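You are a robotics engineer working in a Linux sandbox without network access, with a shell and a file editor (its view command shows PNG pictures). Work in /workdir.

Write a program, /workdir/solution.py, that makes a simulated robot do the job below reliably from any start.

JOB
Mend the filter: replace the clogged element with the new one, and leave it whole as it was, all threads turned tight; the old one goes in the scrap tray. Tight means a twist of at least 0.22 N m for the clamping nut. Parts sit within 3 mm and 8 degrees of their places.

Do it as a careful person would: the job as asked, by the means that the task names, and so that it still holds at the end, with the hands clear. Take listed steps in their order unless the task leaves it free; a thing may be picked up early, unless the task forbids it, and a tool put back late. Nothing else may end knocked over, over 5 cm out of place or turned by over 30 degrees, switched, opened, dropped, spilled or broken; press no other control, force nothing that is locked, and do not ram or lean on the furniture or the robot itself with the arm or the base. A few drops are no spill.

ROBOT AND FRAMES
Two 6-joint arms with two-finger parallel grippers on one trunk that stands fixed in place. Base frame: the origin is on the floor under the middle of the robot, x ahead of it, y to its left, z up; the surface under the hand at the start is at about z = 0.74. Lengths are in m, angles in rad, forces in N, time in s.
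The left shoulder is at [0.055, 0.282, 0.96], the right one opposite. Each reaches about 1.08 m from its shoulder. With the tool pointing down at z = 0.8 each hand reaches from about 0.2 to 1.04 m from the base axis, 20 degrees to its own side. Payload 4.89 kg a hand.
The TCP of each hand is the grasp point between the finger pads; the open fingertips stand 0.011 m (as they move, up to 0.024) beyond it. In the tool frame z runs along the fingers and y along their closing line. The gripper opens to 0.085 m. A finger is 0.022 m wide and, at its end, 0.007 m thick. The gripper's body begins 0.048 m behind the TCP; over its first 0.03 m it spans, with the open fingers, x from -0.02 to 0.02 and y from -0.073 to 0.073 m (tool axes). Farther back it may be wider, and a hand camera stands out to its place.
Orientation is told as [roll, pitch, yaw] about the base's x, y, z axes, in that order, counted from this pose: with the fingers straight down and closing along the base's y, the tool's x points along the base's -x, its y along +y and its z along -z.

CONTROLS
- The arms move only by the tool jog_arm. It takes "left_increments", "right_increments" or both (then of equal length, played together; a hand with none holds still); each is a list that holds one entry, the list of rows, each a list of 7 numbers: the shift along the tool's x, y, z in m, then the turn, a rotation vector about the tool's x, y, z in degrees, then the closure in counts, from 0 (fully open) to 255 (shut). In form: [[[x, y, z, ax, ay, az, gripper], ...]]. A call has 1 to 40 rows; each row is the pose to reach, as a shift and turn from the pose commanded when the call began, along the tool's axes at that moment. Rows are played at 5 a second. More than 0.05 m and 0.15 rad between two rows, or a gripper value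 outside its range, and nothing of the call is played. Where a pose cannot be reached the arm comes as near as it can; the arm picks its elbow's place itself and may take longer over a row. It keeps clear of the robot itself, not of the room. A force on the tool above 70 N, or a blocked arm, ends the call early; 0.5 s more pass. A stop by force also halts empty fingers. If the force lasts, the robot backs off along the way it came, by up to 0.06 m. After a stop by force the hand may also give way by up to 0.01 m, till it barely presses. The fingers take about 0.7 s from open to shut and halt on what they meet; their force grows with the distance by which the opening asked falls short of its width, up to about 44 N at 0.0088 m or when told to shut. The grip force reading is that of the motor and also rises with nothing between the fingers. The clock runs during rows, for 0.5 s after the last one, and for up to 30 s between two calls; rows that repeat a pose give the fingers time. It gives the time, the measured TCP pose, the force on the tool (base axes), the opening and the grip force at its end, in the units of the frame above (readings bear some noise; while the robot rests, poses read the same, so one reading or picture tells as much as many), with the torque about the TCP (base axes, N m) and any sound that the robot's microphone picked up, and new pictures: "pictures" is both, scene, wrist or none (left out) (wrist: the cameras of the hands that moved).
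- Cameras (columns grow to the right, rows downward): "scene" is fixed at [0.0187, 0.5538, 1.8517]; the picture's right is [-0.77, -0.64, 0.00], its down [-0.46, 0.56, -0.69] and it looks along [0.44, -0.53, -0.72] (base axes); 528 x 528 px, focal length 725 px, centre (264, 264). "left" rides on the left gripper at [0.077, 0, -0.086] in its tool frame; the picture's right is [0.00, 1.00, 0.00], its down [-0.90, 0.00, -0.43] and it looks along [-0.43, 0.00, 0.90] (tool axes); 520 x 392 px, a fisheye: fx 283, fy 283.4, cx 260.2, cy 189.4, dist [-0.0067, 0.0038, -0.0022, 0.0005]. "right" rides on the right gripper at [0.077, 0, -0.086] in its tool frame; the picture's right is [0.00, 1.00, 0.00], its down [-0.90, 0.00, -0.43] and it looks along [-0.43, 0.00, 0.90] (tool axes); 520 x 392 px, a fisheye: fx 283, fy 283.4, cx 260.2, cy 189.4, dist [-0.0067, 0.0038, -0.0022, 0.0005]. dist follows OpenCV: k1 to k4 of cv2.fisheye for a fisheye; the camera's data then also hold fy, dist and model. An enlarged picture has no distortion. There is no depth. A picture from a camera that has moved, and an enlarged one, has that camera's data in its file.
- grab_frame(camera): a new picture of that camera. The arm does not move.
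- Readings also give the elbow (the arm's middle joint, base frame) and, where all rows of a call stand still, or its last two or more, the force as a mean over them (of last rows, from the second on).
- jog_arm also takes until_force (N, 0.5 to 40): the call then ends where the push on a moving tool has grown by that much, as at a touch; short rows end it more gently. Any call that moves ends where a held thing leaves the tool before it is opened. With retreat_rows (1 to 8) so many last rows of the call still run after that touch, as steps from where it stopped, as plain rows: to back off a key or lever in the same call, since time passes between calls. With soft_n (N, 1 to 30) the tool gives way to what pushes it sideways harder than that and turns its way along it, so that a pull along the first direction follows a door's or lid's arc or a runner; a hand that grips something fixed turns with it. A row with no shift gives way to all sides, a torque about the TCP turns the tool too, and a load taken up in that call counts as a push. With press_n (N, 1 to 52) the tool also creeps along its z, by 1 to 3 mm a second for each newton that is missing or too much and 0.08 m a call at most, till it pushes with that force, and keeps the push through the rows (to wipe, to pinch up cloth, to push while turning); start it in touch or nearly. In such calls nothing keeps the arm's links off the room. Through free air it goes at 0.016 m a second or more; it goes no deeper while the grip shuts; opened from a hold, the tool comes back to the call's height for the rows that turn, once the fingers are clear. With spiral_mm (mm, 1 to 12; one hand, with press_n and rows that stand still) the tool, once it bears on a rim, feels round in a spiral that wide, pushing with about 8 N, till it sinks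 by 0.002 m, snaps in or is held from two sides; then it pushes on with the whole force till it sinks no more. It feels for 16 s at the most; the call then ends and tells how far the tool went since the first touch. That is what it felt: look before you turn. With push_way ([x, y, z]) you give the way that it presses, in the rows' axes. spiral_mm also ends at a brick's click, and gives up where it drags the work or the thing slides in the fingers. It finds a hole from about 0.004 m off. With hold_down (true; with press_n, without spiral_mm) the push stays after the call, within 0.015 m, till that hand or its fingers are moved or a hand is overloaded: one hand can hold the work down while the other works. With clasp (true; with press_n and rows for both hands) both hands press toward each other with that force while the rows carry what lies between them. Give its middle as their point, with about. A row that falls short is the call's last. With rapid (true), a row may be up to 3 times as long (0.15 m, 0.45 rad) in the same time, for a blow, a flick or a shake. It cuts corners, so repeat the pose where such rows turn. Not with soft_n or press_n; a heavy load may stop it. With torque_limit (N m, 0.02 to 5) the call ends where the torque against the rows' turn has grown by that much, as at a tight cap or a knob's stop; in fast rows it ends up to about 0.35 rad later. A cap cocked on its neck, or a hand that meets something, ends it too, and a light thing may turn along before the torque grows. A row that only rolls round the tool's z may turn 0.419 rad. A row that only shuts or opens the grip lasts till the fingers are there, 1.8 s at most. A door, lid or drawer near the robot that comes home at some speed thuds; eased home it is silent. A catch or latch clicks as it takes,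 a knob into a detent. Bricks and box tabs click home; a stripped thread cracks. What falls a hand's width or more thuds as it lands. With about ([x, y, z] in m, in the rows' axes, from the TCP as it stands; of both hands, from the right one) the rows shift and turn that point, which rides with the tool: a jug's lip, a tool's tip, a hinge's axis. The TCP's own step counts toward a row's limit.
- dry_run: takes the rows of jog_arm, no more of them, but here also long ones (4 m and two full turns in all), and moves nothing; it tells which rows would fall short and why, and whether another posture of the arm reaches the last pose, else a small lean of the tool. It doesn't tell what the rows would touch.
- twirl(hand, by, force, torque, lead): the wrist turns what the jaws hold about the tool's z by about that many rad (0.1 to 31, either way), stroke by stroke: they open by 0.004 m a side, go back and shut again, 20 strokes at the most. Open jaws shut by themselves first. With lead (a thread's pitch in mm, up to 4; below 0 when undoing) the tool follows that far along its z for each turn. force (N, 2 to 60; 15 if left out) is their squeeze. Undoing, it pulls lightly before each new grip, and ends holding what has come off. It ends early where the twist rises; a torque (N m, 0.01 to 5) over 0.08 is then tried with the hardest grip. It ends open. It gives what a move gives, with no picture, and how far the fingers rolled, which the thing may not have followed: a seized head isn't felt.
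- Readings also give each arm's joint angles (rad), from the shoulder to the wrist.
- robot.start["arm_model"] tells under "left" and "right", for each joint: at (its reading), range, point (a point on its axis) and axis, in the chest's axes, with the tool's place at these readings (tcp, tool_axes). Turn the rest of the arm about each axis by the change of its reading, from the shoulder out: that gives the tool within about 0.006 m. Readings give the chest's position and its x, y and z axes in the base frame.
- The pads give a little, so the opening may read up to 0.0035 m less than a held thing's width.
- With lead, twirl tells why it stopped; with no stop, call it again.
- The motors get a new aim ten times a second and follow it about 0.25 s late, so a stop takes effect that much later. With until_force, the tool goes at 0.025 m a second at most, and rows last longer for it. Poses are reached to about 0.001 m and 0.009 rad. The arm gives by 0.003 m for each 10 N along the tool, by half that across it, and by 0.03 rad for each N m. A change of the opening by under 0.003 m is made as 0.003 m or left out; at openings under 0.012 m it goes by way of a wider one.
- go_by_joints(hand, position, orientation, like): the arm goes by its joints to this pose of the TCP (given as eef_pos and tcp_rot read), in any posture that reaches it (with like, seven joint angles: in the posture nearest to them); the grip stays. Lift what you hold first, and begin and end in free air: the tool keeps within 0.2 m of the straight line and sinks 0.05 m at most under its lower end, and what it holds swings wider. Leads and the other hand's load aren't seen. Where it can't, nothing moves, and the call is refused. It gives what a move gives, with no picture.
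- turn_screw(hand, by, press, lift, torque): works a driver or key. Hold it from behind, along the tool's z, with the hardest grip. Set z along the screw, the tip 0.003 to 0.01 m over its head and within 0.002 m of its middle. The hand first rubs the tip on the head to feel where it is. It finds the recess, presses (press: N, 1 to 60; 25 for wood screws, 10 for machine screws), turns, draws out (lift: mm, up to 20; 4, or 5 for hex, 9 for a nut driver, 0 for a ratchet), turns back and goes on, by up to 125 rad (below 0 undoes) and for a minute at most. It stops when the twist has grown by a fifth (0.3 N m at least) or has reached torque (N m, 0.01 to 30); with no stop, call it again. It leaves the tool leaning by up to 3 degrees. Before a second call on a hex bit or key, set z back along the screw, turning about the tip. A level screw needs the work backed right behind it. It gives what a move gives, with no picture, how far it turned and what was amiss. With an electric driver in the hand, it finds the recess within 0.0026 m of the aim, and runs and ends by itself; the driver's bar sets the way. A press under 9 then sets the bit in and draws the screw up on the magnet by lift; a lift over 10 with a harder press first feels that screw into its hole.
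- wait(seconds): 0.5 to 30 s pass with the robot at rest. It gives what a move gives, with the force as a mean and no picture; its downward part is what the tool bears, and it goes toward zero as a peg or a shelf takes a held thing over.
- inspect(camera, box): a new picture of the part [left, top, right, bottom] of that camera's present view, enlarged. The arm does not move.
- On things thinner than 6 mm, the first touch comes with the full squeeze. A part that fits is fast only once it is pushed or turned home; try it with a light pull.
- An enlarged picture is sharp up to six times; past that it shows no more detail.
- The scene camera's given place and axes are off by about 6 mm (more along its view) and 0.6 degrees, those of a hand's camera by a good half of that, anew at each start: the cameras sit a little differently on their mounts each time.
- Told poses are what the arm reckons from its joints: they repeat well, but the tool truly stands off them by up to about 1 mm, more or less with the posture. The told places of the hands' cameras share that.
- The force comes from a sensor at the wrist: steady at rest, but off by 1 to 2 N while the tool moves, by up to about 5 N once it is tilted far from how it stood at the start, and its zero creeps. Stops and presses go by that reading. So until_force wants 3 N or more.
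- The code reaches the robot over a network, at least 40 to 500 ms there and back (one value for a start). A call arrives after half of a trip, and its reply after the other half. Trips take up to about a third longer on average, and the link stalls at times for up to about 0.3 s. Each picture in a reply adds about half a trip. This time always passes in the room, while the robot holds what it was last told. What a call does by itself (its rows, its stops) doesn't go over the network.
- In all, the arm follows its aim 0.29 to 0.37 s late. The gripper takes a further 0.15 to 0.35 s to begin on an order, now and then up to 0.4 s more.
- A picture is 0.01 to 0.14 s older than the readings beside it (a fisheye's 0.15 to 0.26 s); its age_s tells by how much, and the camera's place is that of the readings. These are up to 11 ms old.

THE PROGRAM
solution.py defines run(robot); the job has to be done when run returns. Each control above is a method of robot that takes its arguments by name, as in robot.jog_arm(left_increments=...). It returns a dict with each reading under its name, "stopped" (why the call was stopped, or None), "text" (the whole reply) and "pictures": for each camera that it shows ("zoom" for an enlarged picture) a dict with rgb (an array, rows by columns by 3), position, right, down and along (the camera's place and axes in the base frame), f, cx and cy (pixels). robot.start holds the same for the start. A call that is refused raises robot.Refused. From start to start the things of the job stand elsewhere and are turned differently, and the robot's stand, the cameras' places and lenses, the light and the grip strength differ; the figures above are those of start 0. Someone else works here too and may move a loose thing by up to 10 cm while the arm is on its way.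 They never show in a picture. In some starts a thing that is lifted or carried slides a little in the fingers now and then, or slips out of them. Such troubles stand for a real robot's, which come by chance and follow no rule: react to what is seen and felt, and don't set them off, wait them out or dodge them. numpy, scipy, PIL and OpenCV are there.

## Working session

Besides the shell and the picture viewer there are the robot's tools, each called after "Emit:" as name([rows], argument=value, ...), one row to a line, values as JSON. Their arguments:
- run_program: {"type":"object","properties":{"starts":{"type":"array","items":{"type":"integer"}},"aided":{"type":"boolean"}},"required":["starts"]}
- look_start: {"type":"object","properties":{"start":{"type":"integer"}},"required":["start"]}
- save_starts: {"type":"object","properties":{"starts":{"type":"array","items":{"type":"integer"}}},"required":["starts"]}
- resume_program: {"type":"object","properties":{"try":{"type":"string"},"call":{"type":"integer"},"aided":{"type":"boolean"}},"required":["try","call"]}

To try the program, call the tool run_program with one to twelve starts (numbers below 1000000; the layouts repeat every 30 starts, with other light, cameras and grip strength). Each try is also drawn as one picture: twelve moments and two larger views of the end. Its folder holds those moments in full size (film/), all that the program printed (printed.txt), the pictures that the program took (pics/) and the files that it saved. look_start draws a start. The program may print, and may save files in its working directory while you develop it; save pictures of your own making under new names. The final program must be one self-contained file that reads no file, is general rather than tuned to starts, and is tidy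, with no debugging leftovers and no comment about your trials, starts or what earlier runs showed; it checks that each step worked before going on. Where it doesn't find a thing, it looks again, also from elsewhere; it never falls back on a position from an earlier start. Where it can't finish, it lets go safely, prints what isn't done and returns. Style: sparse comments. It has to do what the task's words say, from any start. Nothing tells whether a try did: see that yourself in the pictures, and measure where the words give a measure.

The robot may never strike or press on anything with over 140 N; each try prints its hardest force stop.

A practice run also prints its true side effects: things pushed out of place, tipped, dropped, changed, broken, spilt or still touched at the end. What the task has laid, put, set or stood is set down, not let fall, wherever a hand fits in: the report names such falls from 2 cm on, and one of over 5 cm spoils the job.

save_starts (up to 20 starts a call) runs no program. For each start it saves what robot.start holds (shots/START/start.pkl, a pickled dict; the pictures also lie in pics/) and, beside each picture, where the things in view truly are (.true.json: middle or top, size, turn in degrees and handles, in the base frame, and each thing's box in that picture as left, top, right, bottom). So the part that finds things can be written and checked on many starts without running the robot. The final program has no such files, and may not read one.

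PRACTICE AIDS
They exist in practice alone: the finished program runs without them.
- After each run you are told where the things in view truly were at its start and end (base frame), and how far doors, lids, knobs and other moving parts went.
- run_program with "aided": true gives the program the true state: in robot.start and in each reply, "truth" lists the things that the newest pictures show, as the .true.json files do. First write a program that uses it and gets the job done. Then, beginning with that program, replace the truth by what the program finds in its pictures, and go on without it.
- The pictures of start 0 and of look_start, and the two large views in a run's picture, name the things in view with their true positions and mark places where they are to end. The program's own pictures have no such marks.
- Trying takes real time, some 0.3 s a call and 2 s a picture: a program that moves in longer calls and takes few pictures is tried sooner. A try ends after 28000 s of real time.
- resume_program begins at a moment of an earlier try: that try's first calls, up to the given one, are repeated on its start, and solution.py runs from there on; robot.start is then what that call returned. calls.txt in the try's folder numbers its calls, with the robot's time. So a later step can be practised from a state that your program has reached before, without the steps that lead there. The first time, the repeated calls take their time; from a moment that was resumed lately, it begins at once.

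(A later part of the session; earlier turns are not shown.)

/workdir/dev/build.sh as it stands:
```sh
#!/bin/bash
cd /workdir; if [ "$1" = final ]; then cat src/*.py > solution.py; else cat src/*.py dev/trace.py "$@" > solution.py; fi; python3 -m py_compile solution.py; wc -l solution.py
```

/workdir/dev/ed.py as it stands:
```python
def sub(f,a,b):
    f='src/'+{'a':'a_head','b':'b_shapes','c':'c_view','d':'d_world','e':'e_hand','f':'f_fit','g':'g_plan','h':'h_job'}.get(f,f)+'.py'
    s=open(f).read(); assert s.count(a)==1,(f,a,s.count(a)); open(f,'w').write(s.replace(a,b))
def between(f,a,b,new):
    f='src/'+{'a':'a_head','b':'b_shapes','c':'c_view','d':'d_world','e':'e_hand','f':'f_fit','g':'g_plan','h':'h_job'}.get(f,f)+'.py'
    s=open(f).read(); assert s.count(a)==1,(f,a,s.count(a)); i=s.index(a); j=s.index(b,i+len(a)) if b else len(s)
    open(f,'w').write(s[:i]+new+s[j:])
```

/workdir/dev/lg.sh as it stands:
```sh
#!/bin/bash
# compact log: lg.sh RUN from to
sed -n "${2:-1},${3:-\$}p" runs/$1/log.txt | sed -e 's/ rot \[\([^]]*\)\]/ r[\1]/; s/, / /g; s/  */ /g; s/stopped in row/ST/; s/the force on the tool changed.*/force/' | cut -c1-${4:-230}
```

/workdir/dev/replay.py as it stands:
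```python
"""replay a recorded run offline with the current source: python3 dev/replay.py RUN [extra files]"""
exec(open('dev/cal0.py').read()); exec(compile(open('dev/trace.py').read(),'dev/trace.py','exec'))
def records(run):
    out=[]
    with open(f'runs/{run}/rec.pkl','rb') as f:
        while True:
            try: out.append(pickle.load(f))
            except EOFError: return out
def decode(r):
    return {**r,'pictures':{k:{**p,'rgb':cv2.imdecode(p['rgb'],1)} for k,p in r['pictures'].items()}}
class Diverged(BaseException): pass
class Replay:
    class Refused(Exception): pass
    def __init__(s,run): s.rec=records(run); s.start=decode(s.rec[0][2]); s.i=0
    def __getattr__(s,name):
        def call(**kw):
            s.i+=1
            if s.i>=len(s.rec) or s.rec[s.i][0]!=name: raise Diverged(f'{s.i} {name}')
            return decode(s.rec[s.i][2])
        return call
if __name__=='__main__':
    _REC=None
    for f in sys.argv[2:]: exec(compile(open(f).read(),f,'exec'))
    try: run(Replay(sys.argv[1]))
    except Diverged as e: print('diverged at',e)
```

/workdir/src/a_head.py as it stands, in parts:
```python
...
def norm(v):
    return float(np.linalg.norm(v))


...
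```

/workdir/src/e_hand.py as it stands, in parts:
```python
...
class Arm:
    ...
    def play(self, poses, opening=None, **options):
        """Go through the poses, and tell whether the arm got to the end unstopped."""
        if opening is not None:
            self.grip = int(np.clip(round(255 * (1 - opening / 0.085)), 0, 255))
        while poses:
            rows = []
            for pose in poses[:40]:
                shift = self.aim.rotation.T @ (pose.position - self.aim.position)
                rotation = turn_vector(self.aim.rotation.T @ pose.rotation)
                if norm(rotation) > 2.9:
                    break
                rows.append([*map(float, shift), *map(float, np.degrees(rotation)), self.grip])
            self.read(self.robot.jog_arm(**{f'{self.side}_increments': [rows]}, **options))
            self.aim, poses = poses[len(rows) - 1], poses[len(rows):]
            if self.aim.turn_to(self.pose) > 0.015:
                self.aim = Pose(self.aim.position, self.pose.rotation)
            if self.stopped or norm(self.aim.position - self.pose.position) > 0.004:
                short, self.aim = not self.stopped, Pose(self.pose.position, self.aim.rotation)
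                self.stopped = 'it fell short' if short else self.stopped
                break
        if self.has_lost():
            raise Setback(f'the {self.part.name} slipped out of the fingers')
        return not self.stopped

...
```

Emit:
run_program(starts=[23,29,20,4,7,8,10,11,12,14,16,17], aided=true)

```text
start 23: the program ran to its end; ended at 808 s after 223 calls; force stops 0; side effects: none; picture: runs/023_start23/film.png
truly, at the start (base frame, m): new element middle [0.853, 0.172, 0.772], turned 141.0 degrees; filter cover middle [0.745, -0.01, 0.829], turned -90.0 degrees; sealing washer middle [0.745, -0.01, 0.88], turned -90.0 degrees; clamping nut middle [0.745, -0.01, 0.897], turned -90.0 degrees; scrap tray top [0.775, -0.25, 0.744], turned -90.0 degrees; scrap tray middle [0.775, -0.25, 0.757], turned -90.0 degrees
truly, at the end (base frame, m): new element middle [0.745, -0.009, 0.82], turned 141.0 degrees; filter cover middle [0.745, -0.009, 0.829], turned -97.0 degrees; sealing washer middle [0.745, -0.009, 0.88], turned -99.0 degrees; clamping nut middle [0.745, -0.01, 0.897], turned -120.0 degrees; clogged element middle [0.778, -0.249, 0.776], turned -82.0 degrees; scrap tray top [0.775, -0.25, 0.744], turned -90.0 degrees
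The filter is mended.

start 29: the program ran to its end; ended at 803 s after 234 calls; force stops 0; side effects: none; picture: runs/023_start29/film.png
truly, at the start (base frame, m): new element middle [0.655, 0.182, 0.772], turned -55.0 degrees; filter cover middle [0.595, 0.04, 0.829], turned -90.0 degrees; sealing washer middle [0.595, 0.04, 0.88], turned -90.0 degrees; clamping nut middle [0.595, 0.04, 0.897], turned -90.0 degrees; scrap tray top [0.625, -0.2, 0.744], turned -90.0 degrees; scrap tray middle [0.625, -0.2, 0.757], turned -90.0 degrees; leaflet middle [0.828, -0.011, 0.873], turned -82.0 degrees
truly, at the end (base frame, m): new element middle [0.595, 0.04, 0.82], turned -55.0 degrees; filter cover middle [0.595, 0.04, 0.829], turned -83.0 degrees; sealing washer middle [0.595, 0.04, 0.88], turned -82.0 degrees; clamping nut middle [0.595, 0.04, 0.897], turned -120.0 degrees; clogged element middle [0.623, -0.199, 0.776], turned -98.0 degrees; scrap tray top [0.625, -0.2, 0.744], turned -90.0 degrees; round coil middle [0.555, 0.629, 0.758], turned -90.0 degrees; scrap tray middle [0.625, -0.2, 0.757], turned -90.0 degrees
The filter is mended.

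start 20: the program ran to its end; ended at 829 s after 232 calls; force stops 0; side effects: none; picture: runs/023_start20/film.png
truly, at the start (base frame, m): new element middle [0.674, 0.13, 0.772], turned 91.0 degrees; filter cover middle [0.595, 0.04, 0.829], turned -90.0 degrees; sealing washer middle [0.595, 0.04, 0.88], turned -90.0 degrees; clamping nut middle [0.595, 0.04, 0.897], turned -90.0 degrees; scrap tray top [0.625, -0.2, 0.744], turned -90.0 degrees; scrap tray middle [0.625, -0.2, 0.757], turned -90.0 degrees; leaflet middle [0.817, 0.131, 0.873], turned -93.0 degrees
truly, at the end (base frame, m): new element middle [0.595, 0.04, 0.82], turned 91.0 degrees; filter cover middle [0.595, 0.04, 0.829], turned -97.0 degrees; sealing washer middle [0.595, 0.04, 0.88], turned -102.0 degrees; clamping nut middle [0.595, 0.04, 0.897], turned -113.0 degrees; clogged element middle [0.629, -0.202, 0.776], turned -95.0 degrees; scrap tray top [0.625, -0.2, 0.744], turned -90.0 degrees; round coil middle [0.555, 0.629, 0.758], turned -90.0 degrees; scrap tray middle [0.625, -0.2, 0.757], turned -90.0 degrees
The filter is mended.

start 4: the program ran to its end; ended at 839 s after 233 calls; force stops 0; side effects: none; picture: runs/023_start4/film.png
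truly, at the start (base frame, m): new element middle [0.653, 0.169, 0.772], turned 126.0 degrees; filter cover middle [0.595, 0.04, 0.829], turned -90.0 degrees; sealing washer middle [0.595, 0.04, 0.88], turned -90.0 degrees; clamping nut middle [0.595, 0.04, 0.897], turned -90.0 degrees; scrap tray top [0.625, -0.2, 0.744], turned -90.0 degrees; scrap tray middle [0.625, -0.2, 0.757], turned -90.0 degrees; leaflet middle [0.831, 0.039, 0.873], turned -87.0 degrees
truly, at the end (base frame, m): new element middle [0.595, 0.04, 0.82], turned 126.0 degrees; filter cover middle [0.596, 0.04, 0.829], turned -91.0 degrees; sealing washer middle [0.595, 0.04, 0.88], turned -79.0 degrees; clamping nut middle [0.595, 0.04, 0.897], turned -105.0 degrees; clogged element middle [0.628, -0.201, 0.776], turned -95.0 degrees; scrap tray top [0.625, -0.2, 0.744], turned -90.0 degrees; round coil middle [0.555, 0.629, 0.758], turned -90.0 degrees; scrap tray middle [0.625, -0.2, 0.757], turned -90.0 degrees
The filter is mended.

start 7: the program ran to its end; ended at 866 s after 235 calls; force stops 0; side effects: none; picture: runs/023_start7/film.png
truly, at the start (base frame, m): new element middle [0.558, 0.29, 0.772], turned -129.0 degrees; filter cover middle [0.645, -0.01, 0.829], turned -90.0 degrees; sealing washer middle [0.645, -0.01, 0.88], turned -90.0 degrees; clamping nut middle [0.645, -0.01, 0.897], turned -90.0 degrees; scrap tray top [0.675, -0.25, 0.744], turned -90.0 degrees
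truly, at the end (base frame, m): new element middle [0.645, -0.01, 0.82], turned -128.0 degrees; filter cover middle [0.645, -0.01, 0.829], turned -91.0 degrees; sealing washer middle [0.646, -0.01, 0.88], turned -85.0 degrees; clamping nut middle [0.645, -0.01, 0.897], turned -116.0 degrees; clogged element middle [0.677, -0.251, 0.776], turned -93.0 degrees; scrap tray top [0.675, -0.25, 0.744], turned -90.0 degrees; round coil middle [0.605, 0.579, 0.758], turned -90.0 degrees
The filter is mended.

start 8: the program ran to its end; ended at 790 s after 217 calls; force stops 0; side effects: none; picture: runs/023_start8/film.png
truly, at the start (base frame, m): new element middle [0.664, 0.296, 0.772], turned 101.0 degrees; filter cover middle [0.645, 0.04, 0.829], turned -90.0 degrees; sealing washer middle [0.645, 0.04, 0.88], turned -90.0 degrees; clamping nut middle [0.645, 0.04, 0.897], turned -90.0 degrees; scrap tray top [0.675, -0.2, 0.744], turned -90.0 degrees
truly, at the end (base frame, m): new element middle [0.644, 0.04, 0.82], turned 101.0 degrees; filter cover middle [0.645, 0.04, 0.829], turned -82.0 degrees; sealing washer middle [0.645, 0.04, 0.88], turned -92.0 degrees; clamping nut middle [0.645, 0.04, 0.897], turned -124.0 degrees; clogged element middle [0.678, -0.202, 0.776], turned -89.0 degrees; scrap tray top [0.675, -0.2, 0.744], turned -90.0 degrees
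The filter is mended.

start 10: the program ran to its end; ended at 821 s after 231 calls; force stops 0; side effects: none; picture: runs/023_start10/film.png
truly, at the start (base frame, m): new element middle [0.755, 0.26, 0.772], turned 31.0 degrees; filter cover middle [0.645, 0.04, 0.829], turned -90.0 degrees; sealing washer middle [0.645, 0.04, 0.88], turned -90.0 degrees; clamping nut middle [0.645, 0.04, 0.897], turned -90.0 degrees; scrap tray top [0.675, -0.2, 0.744], turned -90.0 degrees; scrap tray middle [0.675, -0.2, 0.757], turned -90.0 degrees; leaflet middle [0.881, -0.021, 0.873], turned -90.0 degrees
truly, at the end (base frame, m): new element middle [0.645, 0.04, 0.82], turned 35.0 degrees; filter cover middle [0.646, 0.04, 0.829], turned -95.0 degrees; sealing washer middle [0.646, 0.04, 0.88], turned -91.0 degrees; clamping nut middle [0.645, 0.04, 0.897], turned -126.0 degrees; clogged element middle [0.677, -0.2, 0.776], turned -78.0 degrees; scrap tray top [0.675, -0.2, 0.744], turned -90.0 degrees
The filter is mended.

start 11: the program ran to its end; ended at 818 s after 236 calls; force stops 0; side effects: none; picture: runs/023_start11/film.png
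truly, at the start (base frame, m): new element middle [0.616, 0.172, 0.772], turned -110.0 degrees; filter cover middle [0.695, 0.04, 0.829], turned -90.0 degrees; sealing washer middle [0.695, 0.04, 0.88], turned -90.0 degrees; clamping nut middle [0.695, 0.04, 0.897], turned -90.0 degrees; scrap tray top [0.725, -0.2, 0.744], turned -90.0 degrees
truly, at the end (base frame, m): new element middle [0.695, 0.04, 0.82], turned -110.0 degrees; filter cover middle [0.694, 0.04, 0.829], turned -98.0 degrees; sealing washer middle [0.695, 0.04, 0.88], turned -88.0 degrees; clamping nut middle [0.695, 0.04, 0.897], turned -117.0 degrees; clogged element middle [0.728, -0.203, 0.776], turned -80.0 degrees; scrap tray top [0.725, -0.2, 0.744], turned -90.0 degrees
Trying again: the left arm was held up: it fell short.
The filter is mended.

start 12: the program ran to its end; ended at 819 s after 228 calls; force stops 0; side effects: none; picture: runs/023_start12/film.png
truly, at the start (base frame, m): new element middle [0.731, 0.151, 0.772], turned -104.0 degrees; filter cover middle [0.695, 0.04, 0.829], turned -90.0 degrees; sealing washer middle [0.695, 0.04, 0.88], turned -90.0 degrees; clamping nut middle [0.695, 0.04, 0.897], turned -90.0 degrees; scrap tray top [0.725, -0.2, 0.744], turned -90.0 degrees; scrap tray middle [0.725, -0.2, 0.757], turned -90.0 degrees
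truly, at the end (base frame, m): new element middle [0.695, 0.04, 0.82], turned -104.0 degrees; filter cover middle [0.695, 0.04, 0.829], turned -87.0 degrees; sealing washer middle [0.695, 0.04, 0.88], turned -82.0 degrees; clamping nut middle [0.695, 0.04, 0.897], turned -109.0 degrees; clogged element middle [0.728, -0.203, 0.776], turned -80.0 degrees; scrap tray top [0.725, -0.2, 0.744], turned -90.0 degrees
The filter is mended.

start 14: the program ran to its end; ended at 811 s after 231 calls; force stops 0; side effects: none; picture: runs/023_start14/film.png
truly, at the start (base frame, m): new element middle [0.674, 0.154, 0.772], turned 154.0 degrees; filter cover middle [0.595, 0.04, 0.829], turned -90.0 degrees; sealing washer middle [0.595, 0.04, 0.88], turned -90.0 degrees; clamping nut middle [0.595, 0.04, 0.897], turned -90.0 degrees; scrap tray top [0.625, -0.2, 0.744], turned -90.0 degrees; scrap tray middle [0.625, -0.2, 0.757], turned -90.0 degrees; leaflet middle [0.86, 0.075, 0.873], turned -91.0 degrees
truly, at the end (base frame, m): new element middle [0.595, 0.04, 0.82], turned 154.0 degrees; filter cover middle [0.595, 0.04, 0.829], turned -84.0 degrees; sealing washer middle [0.595, 0.04, 0.88], turned -93.0 degrees; clamping nut middle [0.595, 0.04, 0.897], turned -104.0 degrees; clogged element middle [0.626, -0.202, 0.776], turned -91.0 degrees; scrap tray top [0.625, -0.2, 0.744], turned -90.0 degrees; round coil middle [0.555, 0.629, 0.758], turned -90.0 degrees; scrap tray middle [0.625, -0.2, 0.757], turned -90.0 degrees
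The filter is mended.

start 16: the program ran to its end; ended at 842 s after 225 calls; force stops 0; side effects: none; picture: runs/023_start16/film.png
truly, at the start (base frame, m): new element middle [0.569, 0.187, 0.772], turned 21.0 degrees; filter cover middle [0.645, -0.01, 0.829], turned -90.0 degrees; sealing washer middle [0.645, -0.01, 0.88], turned -90.0 degrees; clamping nut middle [0.645, -0.01, 0.897], turned -90.0 degrees; scrap tray top [0.675, -0.25, 0.744], turned -90.0 degrees
truly, at the end (base frame, m): new element middle [0.645, -0.01, 0.82], turned 21.0 degrees; filter cover middle [0.645, -0.011, 0.829], turned -99.0 degrees; sealing washer middle [0.645, -0.01, 0.88], turned -89.0 degrees; clamping nut middle [0.645, -0.01, 0.897], turned -127.0 degrees; clogged element middle [0.678, -0.253, 0.776], turned -98.0 degrees; scrap tray top [0.675, -0.25, 0.744], turned -90.0 degrees; round coil middle [0.605, 0.579, 0.758], turned -90.0 degrees
The filter is mended.

start 17: the program ran to its end; ended at 845 s after 230 calls; force stops 0; side effects: none; picture: runs/023_start17/film.png
truly, at the start (base frame, m): new element middle [0.633, 0.239, 0.772], turned -139.0 degrees; filter cover middle [0.595, 0.04, 0.829], turned -90.0 degrees; sealing washer middle [0.595, 0.04, 0.88], turned -90.0 degrees; clamping nut middle [0.595, 0.04, 0.897], turned -90.0 degrees; scrap tray top [0.625, -0.2, 0.744], turned -90.0 degrees; scrap tray middle [0.625, -0.2, 0.757], turned -90.0 degrees; leaflet middle [0.842, 0.152, 0.873], turned -81.0 degrees
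truly, at the end (base frame, m): new element middle [0.595, 0.04, 0.82], turned -139.0 degrees; filter cover middle [0.594, 0.04, 0.829], turned -99.0 degrees; sealing washer middle [0.595, 0.04, 0.88], turned -92.0 degrees; clamping nut middle [0.595, 0.04, 0.897], turned 64.0 degrees; clogged element middle [0.627, -0.202, 0.776], turned -89.0 degrees; scrap tray top [0.625, -0.2, 0.744], turned -90.0 degrees; round coil middle [0.555, 0.629, 0.758], turned -90.0 degrees; scrap tray middle [0.625, -0.2, 0.757], turned -90.0 degrees
The filter is mended.
```

```bash
cd /workdir && n=$(grep -n 'bring clamping nut put_on' runs/023_start17/log.txt | cut -d: -f1); dev/lg.sh 023_start17 $n '$' 260 | head -50; echo; n=$(grep -n 'PRINT Trying' runs/023_start11/log.txt | cut -d: -f1); dev/lg.sh 023_start11 $((n-10)) $((n+8)) 260
```

```text
=== bring clamping nut put_on
 > grasp right p=[0.4462 0.0002 0.7668] z=[-0. -0. -1.] x=[-1. 0. 0.] open=0.061 [0.2s]
 194 598.3 jog_ r n=10 g=73 p [0.4443 -0.001 0.8099] r[0.002 0.005 0.003] F [1.6 0.7 0.1] T [-0.1 0.21 0.02] w 0.0608 
 195 inspect r {'box': [188 137 327 276]} 
 > fit clamping nut mid=[ 0.4461 -0. 0.7521] ax=[ 0.001 -0.001 1. ] e=0.58 c=0.92 TRUE [0.446 0.0 0.752] tilt 0 yaw 88.0 [0.1s]
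 196 600.3 jog_ r n=2 g=73 p [0.4444 -0.001 0.8099] r[0.002 0.005 0.003] F [1.4 0.6 -0.3] T [-0.09 0.19 0.03] w 0.0608 
 197 601.6 jog_ r n=2 g=73 p [0.4444 -0.001 0.8099] r[0.002 0.005 0.003] F [1.2 0.5 0.0] T [-0.07 0.15 0.03] w 0.0608 
 198 603.0 jog_ r n=2 g=73 p [0.4453 -0.0006 0.8088] r[-0.007 0.003 0.004] F [1.3 0.3 0.1] T [-0.07 0.18 0.02] w 0.0608 
 199 605.9 jog_ r n=9 g=73 {'until_force': 6} p [0.4446 -0.0009 0.7663] r[-0.007 0.003 0.004] F [0.6 0.3 0.1] T [-0.04 0.08 0.02] w 0.0608 
 200 608.1 jog_ r n=3 g=255 p [0.4447 -0.0008 0.7666] r[-0.007 0.003 0.004] F [1.1 0.2 0.7] T [-0.03 0.16 0.02] w 0.0376 
 201 610.2 jog_ r n=2 g=255 {'until_force': 20} p [0.4442 -0.0008 0.7962] r[-0.007 0.003 0.004] F [1.2 0.0 -0.6] T [0.0 0.16 -0.01] w 0.0376 
 202 613.3 jog_ r n=10 g=255 p [0.5936 0.0394 0.9525] r[0.002 0.002 0.004] F [1.1 0.3 -0.5] T [-0.04 0.14 0.0] w 0.0376 
 < held mid=[-0. 0. 0.015] ax=[ 0.002 -0.002 -1. ]
 203 inspect r {'box': [175 173 338 336]} 
 > fit clamping nut mid=[0.5947 0.0396 0.9379] ax=[ 0.007 -0.002 1. ] e=0.47 c=0.72 | mid=[0.5921 0.0402 0.9405] ax=[ 0.041 -0.003 0.999] e=0.39 c=0.72 TRUE [0.595 0.039 0.939] tilt 0 yaw 88.0 [0.2s]
 > see_held clamping nut tool: mid=[ 0.0002 -0.0004 0.015 ] ax=[-0.002 -0.001 -1. ] world: mid=[0.5948 0.0396 0.9378] ax=[ 0.004 -0.003 1. ] TRUE [0.595 0.039 0.939] tilt 0 yaw 88.0 [0.3s]
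 204 615.4 jog_ r n=2 g=255 p [0.5939 0.0406 0.9378] r[0.002 0.002 0.004] F [1.2 0.0 -0.4] T [-0.01 0.17 0.03] w 0.0376 
 205 617.8 jog_ r n=7 g=255 {'until_force': 6} p [0.5941 0.0405 0.919] r[0.0 0.002 0.004] F [0.7 0.1 1.0] T [-0.02 0.05 0.02] w 0.038 ST 7 (right hand): force
 206 687.9 twir r n=0 g= {'force': 30 'by': 31 'lead': 1.25 'torque': 0.15} p [0.5946 0.0406 0.918] r[-0.002 -0.005 -2.087] F [0.8 0.7 0.0] T [-0.09 0.1 0.0] w 0.0555 ['fingers rolled: 17.802' 'strokes: 7']
 207 689.2 jog_ r n=2 g=88 p [0.5945 0.0407 0.9159] r[-0.001 0.007 -2.088] F [1.0 0.5 0.0] T [-0.07 0.13 0.01] w 0.0555 
 208 756.9 twir r n=0 g= {'force': 30 'by': 31 'lead': 1.25 'torque': 0.15} p [0.5945 0.0408 0.9139] r[0.007 -0.003 -2.084] F [0.9 0.0 -0.4] T [-0.02 0.11 0.01] w 0.0555 ['fingers rolled: 15.708' 'strokes: 6']
 209 758.3 jog_ r n=2 g=88 p [0.5947 0.0407 0.9121] r[0.002 0.001 -2.084] F [0.6 0.2 -0.1] T [-0.04 0.07 0.02] w 0.0555 
 210 796.8 twir r n=0 g= {'force': 30 'by': 31 'lead': 1.25 'torque': 0.15} p [0.5947 0.0405 0.9117] r[0.003 0.002 0.897] F [0.7 0.1 -0.2] T [-0.02 0.07 0.02] w 0.0562 the twist at the wrist rose to the torque asked for ['fingers rolled: 3.979' 'strokes: 4']
 211 798.4 jog_ r n=3 g=86 p [0.5947 0.0405 0.9117] r[0.003 0.002 0.897] F [0.9 0.2 -0.3] T [-0.03 0.11 0.0] w 0.0562 
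 212 800.2 jog_ r n=4 g=86 p [0.5948 0.0405 0.9538] r[0.003 0.002 0.897] F [0.5 0.2 -0.6] T [-0.04 0.07 -0.01] w 0.0562 
 213 inspect r {'box': [186 135 327 276]} 
 > fit clamping nut mid=[0.5955 0.0404 0.8966] ax=[0.004 0.001 1. ] e=0.57 c=1.00 TRUE [0.595 0.04 0.897] tilt 0 yaw 78.0 [0.1s]
 214 803.2 jog_ r n=7 g=79 p [0.5937 0.0396 0.9468] r[0.002 0.002 0.398] F [0.8 0.3 -0.1] T [-0.03 0.1 0.02] w 0.0593 
 215 804.6 jog_ r n=2 g=79 p [0.5937 0.0396 0.9468] r[0.002 0.002 0.4] F [0.5 0.3 -0.5] T [-0.04 0.05 0.01] w 0.0593 
 216 807.1 jog_ r n=8 g=79 {'until_force': 6} p [0.594 0.04 0.9118] r[0.002 0.002 0.4] F [0.9 0.2 0.3] T [-0.01 0.13 0.01] w 0.0593 
 217 809.3 jog_ r n=3 g=255 p [0.5938 0.0403 0.9119] r[0.003 0.002 0.398] F [-0.4 3.2 0.1] T [-0.4 -0.06 0.09] w 0.0372 
 218 811.3 jog_ r n=5 g=255 p [0.594 0.04 0.9119] r[0.004 0.002 0.797] F [1.1 -0.2 -0.2] T [0.05 0.17 -0.04] w 0.0372 
 219 819.5 jog_ r n=40 g=255 {'torque_limit': 0.55} p [0.5935 0.0405 0.9114] r[0.005 -0.002 0.105] F [-0.3 1.1 0.5] T [0.37 0.19 -0.35] w 0.0372 ST 25 (right hand): the torque grew by the amount asked; the commanded pose is now the measured on 
 220 821.5 jog_ r n=3 g=83 p [0.5935 0.0404 0.9114] r[0.005 -0.002 0.124] F [1.1 0.2 -0.4] T [-0.03 0.15 0.01] w 0.0574 
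 221 823.2 jog_ r n=4 g=83 p [0.5933 0.0401 0.9611] r[0.005 -0.002 0.124] F [0.5 0.1 -0.6] T [0.0 0.06 0.0] w 0.0574 
 222 826.2 jog_ r n=10 g=83 p [0.6858 -0.2028 0.9292] r[-0.002 -0.004 0.0] F [0.7 0.2 -0.4] T [-0.03 0.1 0.0] w 0.0574 
 223 grab_frame r 
 > find_tray [ 0.6271 -0.2018 0.7394] 0.00 [0.625 -0.2 0.757] [0.3s]
=== find clogged element [ 0.627 -0.2017 0.7755]
 224 830.2 jog_ r n=8 g=0 p [0.5649 -0.2024 1.0693] r[-0.002 -0.004 0.0] F [1.2 0.0 -0.5] T [0.01 0.16 0.0] w 0.0851 
 225 grab_frame r 
 < examine [ 0.6254 -0.2026 0.7553]
 226 833.6 jog_ r n=9 g=0 p [0.6241 -0.2033 0.871] r[-0.002 -0.004 0.0] F [0.7 -0.1 0.2] T [0.02 0.09 0.01] w 0.0851 
 227 inspect r {'box': [149 59 366 276]} 
 228 838.0 jog_ r n=14 g=0 p [0.6241 -0.2031 0.8712] r[0.0 0.003 1.304] F [0.7 -0.1 -0.9] T [0.0 0.1 -0.01] w 0.0851 
 229 inspect r {'box': [149 60 365 276]} 
 > fit clogged element mid=[ 0.6273 -0.2019 0.7754] ax=[0.003 0.004 1. ] e=0.74 c=0.50 | mid=[ 0.6396 -0.2022 0.7475] ax=[0.993 0.012 0.114] e=0.19 c=0.48 TRUE [0.627 -0.202 0.776] tilt 0 yaw -89.0 [2.7s]
 > find clogged element mid=[ 0.6273 -0.2019 0.7754] ax=[0.003 0.004 1. ] [3.0s]
=== PRINT The filter is mended.
 230 845.1 jog_ r n=14 g=0 p [0.4183 -0.3206 1.1197] r[-0.002 0.0 0.0] F [0.7 0.1 -0.2] T [0.0 0.08 -0.01] w 0.0851 

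 137 463.6 jog_ l n=2 g=255 p [0.6952 0.0393 0.9837] r[0.012 -0.009 0.009] F [-0.1 0.8 -0.7] T [-0.09 -0.05 0.01] w 0.0317 
 138 464.8 jog_ l n=2 g=255 p [0.6941 0.0399 0.9844] r[0.005 -0.012 0.009] F [0.3 1.4 -0.8] T [-0.17 0.01 0.01] w 0.0317 
 139 472.2 jog_ l n=33 g=255 {'until_force': 6} p [0.6947 0.0396 0.8609] r[0.003 -0.014 0.009] F [0.1 0.4 0.2] T [-0.08 -0.04 0.02] w 0.0317 ST 33 (left hand): force
 140 473.9 jog_ l n=3 g=100 p [0.6947 0.0397 0.861] r[0.003 -0.014 0.009] F [-0.1 0.6 0.1] T [-0.07 -0.05 0.03] w 0.0519 
 141 475.3 jog_ l n=3 g=100 p [0.694 0.0396 0.8971] r[0.003 -0.014 0.009] F [0.2 0.9 -0.6] T [-0.11 -0.02 0.0] w 0.0519 
 142 inspect l {'box': [179 102 340 263]} 
 > fit new element mid=[0.6948 0.0395 0.8199] ax=[0.002 0. 1. ] e=0.73 c=0.95 TRUE [0.695 0.04 0.82] tilt 0 yaw -110.0 [0.1s]
=== bring retainer put_on
 > grasp right p=[0.4453 0.0399 0.7705] z=[ 0. 0. -1.] x=[-1. 0. -0.] open=0.054 [0.2s]
 143 480.2 jog_ l n=17 g=100 p [0.4163 0.4183 1.1182] r[0.0 -0.002 0.009] F [-0.2 0.3 -0.7] T [-0.03 -0.08 -0.01] w 0.0517 
=== PRINT Trying again: the left arm was held up: it fell short.
 > grasp right p=[0.4453 0.0399 0.7705] z=[ 0. 0. -1.] x=[-1. 0. -0.] open=0.054 [0.2s]
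 144 484.6 jog_ r n=16 g=93 p [0.4464 0.0392 0.8068] r[0.0 -0.002 -0.003] F [0.6 -0.2 -0.2] T [0.01 0.08 0.02] w 0.0548 
 145 inspect r {'box': [199 139 323 263]} 
 > fit retainer mid=[0.4454 0.04 0.7505] ax=[-0.005 0. 1. ] e=0.80 c=1.00 TRUE [0.445 0.04 0.751] tilt 0 yaw -94.0 [0.1s]
 146 486.1 jog_ r n=2 g=93 p [0.4463 0.0392 0.8068] r[0.0 -0.002 -0.003] F [0.6 -0.2 -0.1] T [0.01 0.08 0.02] w 0.0548 
 147 487.2 jog_ r n=2 g=93 p [0.4448 0.0394 0.8067] r[0.0 -0.002 -0.003] F [0.9 0.3 -0.6] T [-0.06 0.12 0.02] w 0.0548 
 148 489.6 jog_ r n=8 g=93 {'until_force': 6} p [0.4449 0.0395 0.7708] r[0.0 -0.002 -0.003] F [-0.3 -0.8 0.4] T [0.09 -0.05 0.03] w 0.0548 
 149 491.4 jog_ r n=3 g=255 p [0.4449 0.0396 0.7711] r[0.001 -0.005 -0.003] F [-0.3 -0.4 0.1] T [0.0 0.01 0.02] w 0.0319 
```

```bash
cd /workdir && cat > /tmp/e.py <<'EOF'
import sys; sys.path.insert(0,'dev')
from ed import *
sub('e',"norm(self.aim.position - self.pose.position) > 0.004:","norm(self.aim.position - self.pose.position) > 0.007:")
EOF
python3 /tmp/e.py && dev/build.sh && python3 dev/harvest.py runs/023_*; grep -h '> see_held' runs/023_*/log.txt | sed 's/ world.*//' | awk '{print $3,$4,$5,$6,$7,$8,$9,$10,$11,$12,$13,$14}' | sed 's/\[/ /g; s/\]/ /g; s/mid=//; s/ax=//; s/tool://; s/clamping //; s/sealing //; s/ element//' | awk '{k=$1; n[k]++; z=$4; if(!(k in lo)||z<lo[k])lo[k]=z; if(!(k in hi)||z>hi[k])hi[k]=z; a=($5<0?-$5:$5); if(a>t[k])t[k]=a} END{for(k in n)print k,n[k],lo[k],hi[k],t[k]}'; grep -c spiral runs/023_*/log.txt
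```

```text
1548 solution.py
new 12 0.04 0.0423 0.01
washer 24 0.0204 0.0225 0.011
nut 24 0.0142 0.0172 0.02
clogged 12 0.0404 0.0418 0.007
retainer 24 0.0186 0.0208 0.009
cover 24 0.0359 0.0371 0.006
runs/023_start10/log.txt:0
runs/023_start11/log.txt:0
runs/023_start12/log.txt:0
runs/023_start14/log.txt:0
runs/023_start16/log.txt:0
runs/023_start17/log.txt:0
runs/023_start20/log.txt:0
runs/023_start23/log.txt:0
runs/023_start29/log.txt:1
runs/023_start4/log.txt:0
runs/023_start7/log.txt:0
runs/023_start8/log.txt:0
```

Emit:
run_program(starts=[108,109,111,112,115,116,118,131,144,157,162,175])

```text
start 108: the program ran to its end; ended at 859 s after 225 calls; force stops 0; side effects: none; picture: runs/024_start108/film.png
truly, at the start (base frame, m): new element middle [0.713, 0.243, 0.772], turned -108.0 degrees; filter cover middle [0.595, 0.04, 0.829], turned -90.0 degrees; sealing washer middle [0.595, 0.04, 0.88], turned -90.0 degrees; clamping nut middle [0.595, 0.04, 0.897], turned -90.0 degrees; scrap tray top [0.625, -0.2, 0.744], turned -90.0 degrees; scrap tray middle [0.625, -0.2, 0.757], turned -90.0 degrees
truly, at the end (base frame, m): new element middle [0.595, 0.04, 0.82], turned -107.0 degrees; filter cover middle [0.595, 0.04, 0.829], turned -100.0 degrees; sealing washer middle [0.595, 0.04, 0.88], turned -88.0 degrees; clamping nut middle [0.595, 0.04, 0.897], turned -107.0 degrees; clogged element middle [0.628, -0.199, 0.776], turned -79.0 degrees; scrap tray top [0.625, -0.2, 0.744], turned -90.0 degrees; round coil middle [0.555, 0.629, 0.758], turned -90.0 degrees; scrap tray middle [0.625, -0.2, 0.757], turned -90.0 degrees
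The filter is mended.

start 109: the program ran to its end; ended at 848 s after 249 calls; force stops 0; side effects: none; picture: runs/024_start109/film.png
truly, at the start (base frame, m): new element middle [0.557, 0.197, 0.772], turned 26.0 degrees; filter cover middle [0.595, 0.04, 0.829], turned -90.0 degrees; sealing washer middle [0.595, 0.04, 0.88], turned -90.0 degrees; clamping nut middle [0.595, 0.04, 0.897], turned -90.0 degrees; scrap tray top [0.625, -0.2, 0.744], turned -90.0 degrees; scrap tray middle [0.625, -0.2, 0.757], turned -90.0 degrees
truly, at the end (base frame, m): new element middle [0.595, 0.04, 0.82], turned 26.0 degrees; filter cover middle [0.596, 0.04, 0.829], turned -83.0 degrees; sealing washer middle [0.596, 0.04, 0.88], turned -88.0 degrees; clamping nut middle [0.595, 0.04, 0.897], turned 53.0 degrees; clogged element middle [0.628, -0.197, 0.776], turned -96.0 degrees; scrap tray top [0.625, -0.2, 0.744], turned -90.0 degrees; round coil middle [0.555, 0.629, 0.758], turned -90.0 degrees; scrap tray middle [0.625, -0.2, 0.757], turned -90.0 degrees
The filter is mended.

start 111: the program ran to its end; ended at 861 s after 251 calls; force stops 0; side effects: none; picture: runs/024_start111/film.png
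truly, at the start (base frame, m): new element middle [0.646, 0.16, 0.772], turned 160.0 degrees; filter cover middle [0.695, 0.04, 0.829], turned -90.0 degrees; sealing washer middle [0.695, 0.04, 0.88], turned -90.0 degrees; clamping nut middle [0.695, 0.04, 0.897], turned -90.0 degrees; scrap tray top [0.725, -0.2, 0.744], turned -90.0 degrees
truly, at the end (base frame, m): new element middle [0.695, 0.04, 0.82], turned 160.0 degrees; filter cover middle [0.695, 0.04, 0.829], turned -97.0 degrees; sealing washer middle [0.695, 0.04, 0.88], turned -102.0 degrees; clamping nut middle [0.695, 0.04, 0.897], turned -120.0 degrees; clogged element middle [0.728, -0.201, 0.776], turned -99.0 degrees; scrap tray top [0.725, -0.2, 0.744], turned -90.0 degrees
Trying again: the fingers did not get the sealing washer.
The filter is mended.

start 112: the program ran to its end; ended at 823 s after 256 calls; force stops 1, the hardest at 70 N; side effects: none; picture: runs/024_start112/film.png
truly, at the start (base frame, m): new element middle [0.53, 0.11, 0.772], turned -163.0 degrees; filter cover middle [0.695, 0.04, 0.829], turned -90.0 degrees; clamping nut middle [0.695, 0.04, 0.897], turned -90.0 degrees; scrap tray top [0.725, -0.2, 0.744], turned -90.0 degrees
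truly, at the end (base frame, m): new element middle [0.695, 0.04, 0.82], turned -163.0 degrees; filter cover middle [0.695, 0.04, 0.829], turned -85.0 degrees; sealing washer middle [0.695, 0.04, 0.88], turned -82.0 degrees; clamping nut middle [0.695, 0.04, 0.897], turned -118.0 degrees; clogged element middle [0.726, -0.197, 0.776], turned -92.0 degrees; scrap tray top [0.725, -0.2, 0.744], turned -90.0 degrees
Trying again: the clogged element slipped out of the fingers.
The filter is mended.

start 115: the program ran to its end; ended at 788 s after 227 calls; force stops 0; side effects: none; picture: runs/024_start115/film.png
truly, at the start (base frame, m): new element middle [0.548, -0.001, 0.772], turned 129.0 degrees; filter cover middle [0.645, 0.04, 0.829], turned -90.0 degrees; sealing washer middle [0.645, 0.04, 0.88], turned -90.0 degrees; clamping nut middle [0.645, 0.04, 0.897], turned -90.0 degrees; scrap tray top [0.675, -0.2, 0.744], turned -90.0 degrees; scrap tray middle [0.675, -0.2, 0.757], turned -90.0 degrees
truly, at the end (base frame, m): new element middle [0.645, 0.04, 0.82], turned 129.0 degrees; filter cover middle [0.645, 0.04, 0.829], turned -83.0 degrees; sealing washer middle [0.644, 0.04, 0.88], turned -82.0 degrees; clamping nut middle [0.645, 0.04, 0.897], turned 68.0 degrees; clogged element middle [0.68, -0.199, 0.776], turned -86.0 degrees; scrap tray top [0.675, -0.2, 0.744], turned -90.0 degrees
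The filter is mended.

start 116: the program ran to its end; ended at 798 s after 227 calls; force stops 0; side effects: none; picture: runs/024_start116/film.png
truly, at the start (base frame, m): new element middle [0.555, 0.249, 0.772], turned 10.0 degrees; filter cover middle [0.595, 0.04, 0.829], turned -90.0 degrees; sealing washer middle [0.595, 0.04, 0.88], turned -90.0 degrees; clamping nut middle [0.595, 0.04, 0.897], turned -90.0 degrees; scrap tray top [0.625, -0.2, 0.744], turned -90.0 degrees; scrap tray middle [0.625, -0.2, 0.757], turned -90.0 degrees
truly, at the end (base frame, m): new element middle [0.595, 0.04, 0.82], turned 10.0 degrees; filter cover middle [0.594, 0.04, 0.829], turned -93.0 degrees; sealing washer middle [0.595, 0.04, 0.88], turned -101.0 degrees; clamping nut middle [0.595, 0.04, 0.897], turned -122.0 degrees; clogged element middle [0.627, -0.203, 0.776], turned -85.0 degrees; scrap tray top [0.625, -0.2, 0.744], turned -90.0 degrees; round coil middle [0.555, 0.629, 0.758], turned -90.0 degrees; scrap tray middle [0.625, -0.2, 0.757], turned -90.0 degrees
The filter is mended.

start 118: the program ran to its end; ended at 831 s after 252 calls; force stops 0; side effects: none; picture: runs/024_start118/film.png
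truly, at the start (base frame, m): new element middle [0.642, 0.204, 0.772], turned 1.0 degrees; filter cover middle [0.595, 0.04, 0.829], turned -90.0 degrees; sealing washer middle [0.595, 0.04, 0.88], turned -90.0 degrees; clamping nut middle [0.595, 0.04, 0.897], turned -90.0 degrees; scrap tray top [0.625, -0.2, 0.744], turned -90.0 degrees; scrap tray middle [0.625, -0.2, 0.757], turned -90.0 degrees; leaflet middle [0.851, 0.015, 0.873], turned -90.0 degrees
truly, at the end (base frame, m): new element middle [0.595, 0.04, 0.82], turned 1.0 degrees; filter cover middle [0.594, 0.04, 0.829], turned -89.0 degrees; sealing washer middle [0.595, 0.04, 0.88], turned -84.0 degrees; clamping nut middle [0.595, 0.04, 0.897], turned -108.0 degrees; clogged element middle [0.628, -0.203, 0.776], turned -94.0 degrees; scrap tray top [0.625, -0.2, 0.744], turned -90.0 degrees; round coil middle [0.555, 0.629, 0.758], turned -90.0 degrees; scrap tray middle [0.625, -0.2, 0.757], turned -90.0 degrees
The filter is mended.

start 131: the program ran to its end; ended at 457 s after 114 calls; force stops 0; side effects: none; picture: runs/024_start131/film.png
truly, at the start (base frame, m): new element middle [0.616, 0.172, 0.772], turned -110.0 degrees; filter cover middle [0.695, 0.04, 0.829], turned -90.0 degrees; sealing washer middle [0.695, 0.04, 0.88], turned -90.0 degrees; clamping nut middle [0.695, 0.04, 0.897], turned -90.0 degrees; scrap tray top [0.725, -0.2, 0.744], turned -90.0 degrees
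truly, at the end (base frame, m): new element middle [0.616, 0.172, 0.772], turned -110.0 degrees; element retainer middle [0.694, 0.04, 0.857], turned -83.0 degrees; filter cover middle [0.568, 0.026, 0.766], turned 13.0 degrees; sealing washer middle [0.445, 0.02, 0.744], turned -75.0 degrees; clamping nut middle [0.529, -0.002, 0.752], turned 91.0 degrees; clogged element middle [0.695, 0.04, 0.82], turned -87.0 degrees; scrap tray top [0.725, -0.2, 0.744], turned -90.0 degrees
Trying again: the cover slipped out of the fingers.
Not done: the cover is not to be found.

start 144: the program ran to its end; ended at 849 s after 235 calls; force stops 0; side effects: none; picture: runs/024_start144/film.png
truly, at the start (base frame, m): new element middle [0.654, 0.193, 0.772], turned -93.0 degrees; filter cover middle [0.595, 0.04, 0.829], turned -90.0 degrees; sealing washer middle [0.595, 0.04, 0.88], turned -90.0 degrees; clamping nut middle [0.595, 0.04, 0.897], turned -90.0 degrees; scrap tray top [0.625, -0.2, 0.744], turned -90.0 degrees; scrap tray middle [0.625, -0.2, 0.757], turned -90.0 degrees; leaflet middle [0.824, 0.032, 0.873], turned -89.0 degrees
truly, at the end (base frame, m): new element middle [0.595, 0.04, 0.82], turned -96.0 degrees; filter cover middle [0.595, 0.04, 0.829], turned -96.0 degrees; sealing washer middle [0.595, 0.04, 0.88], turned -97.0 degrees; clamping nut middle [0.595, 0.04, 0.897], turned -115.0 degrees; clogged element middle [0.627, -0.202, 0.776], turned -89.0 degrees; scrap tray top [0.625, -0.2, 0.744], turned -90.0 degrees; round coil middle [0.555, 0.629, 0.758], turned -90.0 degrees; scrap tray middle [0.625, -0.2, 0.757], turned -90.0 degrees
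The filter is mended.

start 157: the program ran to its end; ended at 868 s after 237 calls; force stops 0; side effects: none; picture: runs/024_start157/film.png
truly, at the start (base frame, m): new element middle [0.558, 0.29, 0.772], turned -129.0 degrees; filter cover middle [0.645, -0.01, 0.829], turned -90.0 degrees; sealing washer middle [0.645, -0.01, 0.88], turned -90.0 degrees; clamping nut middle [0.645, -0.01, 0.897], turned -90.0 degrees; scrap tray top [0.675, -0.25, 0.744], turned -90.0 degrees; scrap tray middle [0.675, -0.25, 0.757], turned -90.0 degrees
truly, at the end (base frame, m): new element middle [0.645, -0.01, 0.82], turned -128.0 degrees; filter cover middle [0.645, -0.01, 0.829], turned -84.0 degrees; sealing washer middle [0.645, -0.01, 0.88], turned -101.0 degrees; clamping nut middle [0.645, -0.01, 0.897], turned -118.0 degrees; clogged element middle [0.678, -0.252, 0.776], turned -90.0 degrees; scrap tray top [0.675, -0.25, 0.744], turned -90.0 degrees; round coil middle [0.605, 0.579, 0.758], turned -90.0 degrees
The filter is mended.

start 162: the program ran to its end; ended at 818 s after 239 calls; force stops 0; side effects: none; picture: runs/024_start162/film.png
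truly, at the start (base frame, m): new element middle [0.731, 0.151, 0.772], turned -104.0 degrees; filter cover middle [0.695, 0.04, 0.829], turned -90.0 degrees; sealing washer middle [0.695, 0.04, 0.88], turned -90.0 degrees; clamping nut middle [0.695, 0.04, 0.897], turned -90.0 degrees; scrap tray top [0.725, -0.2, 0.744], turned -90.0 degrees; leaflet middle [0.947, 0.125, 0.873], turned -84.0 degrees; scrap tray middle [0.725, -0.2, 0.757], turned -90.0 degrees
truly, at the end (base frame, m): new element middle [0.695, 0.04, 0.82], turned -104.0 degrees; filter cover middle [0.695, 0.04, 0.829], turned -84.0 degrees; sealing washer middle [0.695, 0.04, 0.88], turned -94.0 degrees; clamping nut middle [0.695, 0.04, 0.897], turned -106.0 degrees; clogged element middle [0.726, -0.199, 0.776], turned -95.0 degrees; scrap tray top [0.725, -0.2, 0.744], turned -90.0 degrees
The filter is mended.

start 175: the program ran to its end; ended at 833 s after 252 calls; force stops 0; side effects: none; picture: runs/024_start175/film.png
truly, at the start (base frame, m): new element middle [0.548, -0.001, 0.772], turned 129.0 degrees; filter cover middle [0.645, 0.04, 0.829], turned -90.0 degrees; sealing washer middle [0.645, 0.04, 0.88], turned -90.0 degrees; clamping nut middle [0.645, 0.04, 0.897], turned -90.0 degrees; scrap tray top [0.675, -0.2, 0.744], turned -90.0 degrees; leaflet middle [0.87, 0.123, 0.873], turned -105.0 degrees
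truly, at the end (base frame, m): new element middle [0.645, 0.04, 0.82], turned 129.0 degrees; element retainer middle [0.645, 0.039, 0.857], turned -102.0 degrees; filter cover middle [0.645, 0.039, 0.829], turned -83.0 degrees; sealing washer middle [0.644, 0.04, 0.88], turned -99.0 degrees; clamping nut middle [0.645, 0.04, 0.897], turned -124.0 degrees; clogged element middle [0.676, -0.201, 0.776], turned -85.0 degrees; scrap tray top [0.675, -0.2, 0.744], turned -90.0 degrees
Trying again: the retainer slipped out of the fingers.
The filter is mended.
```

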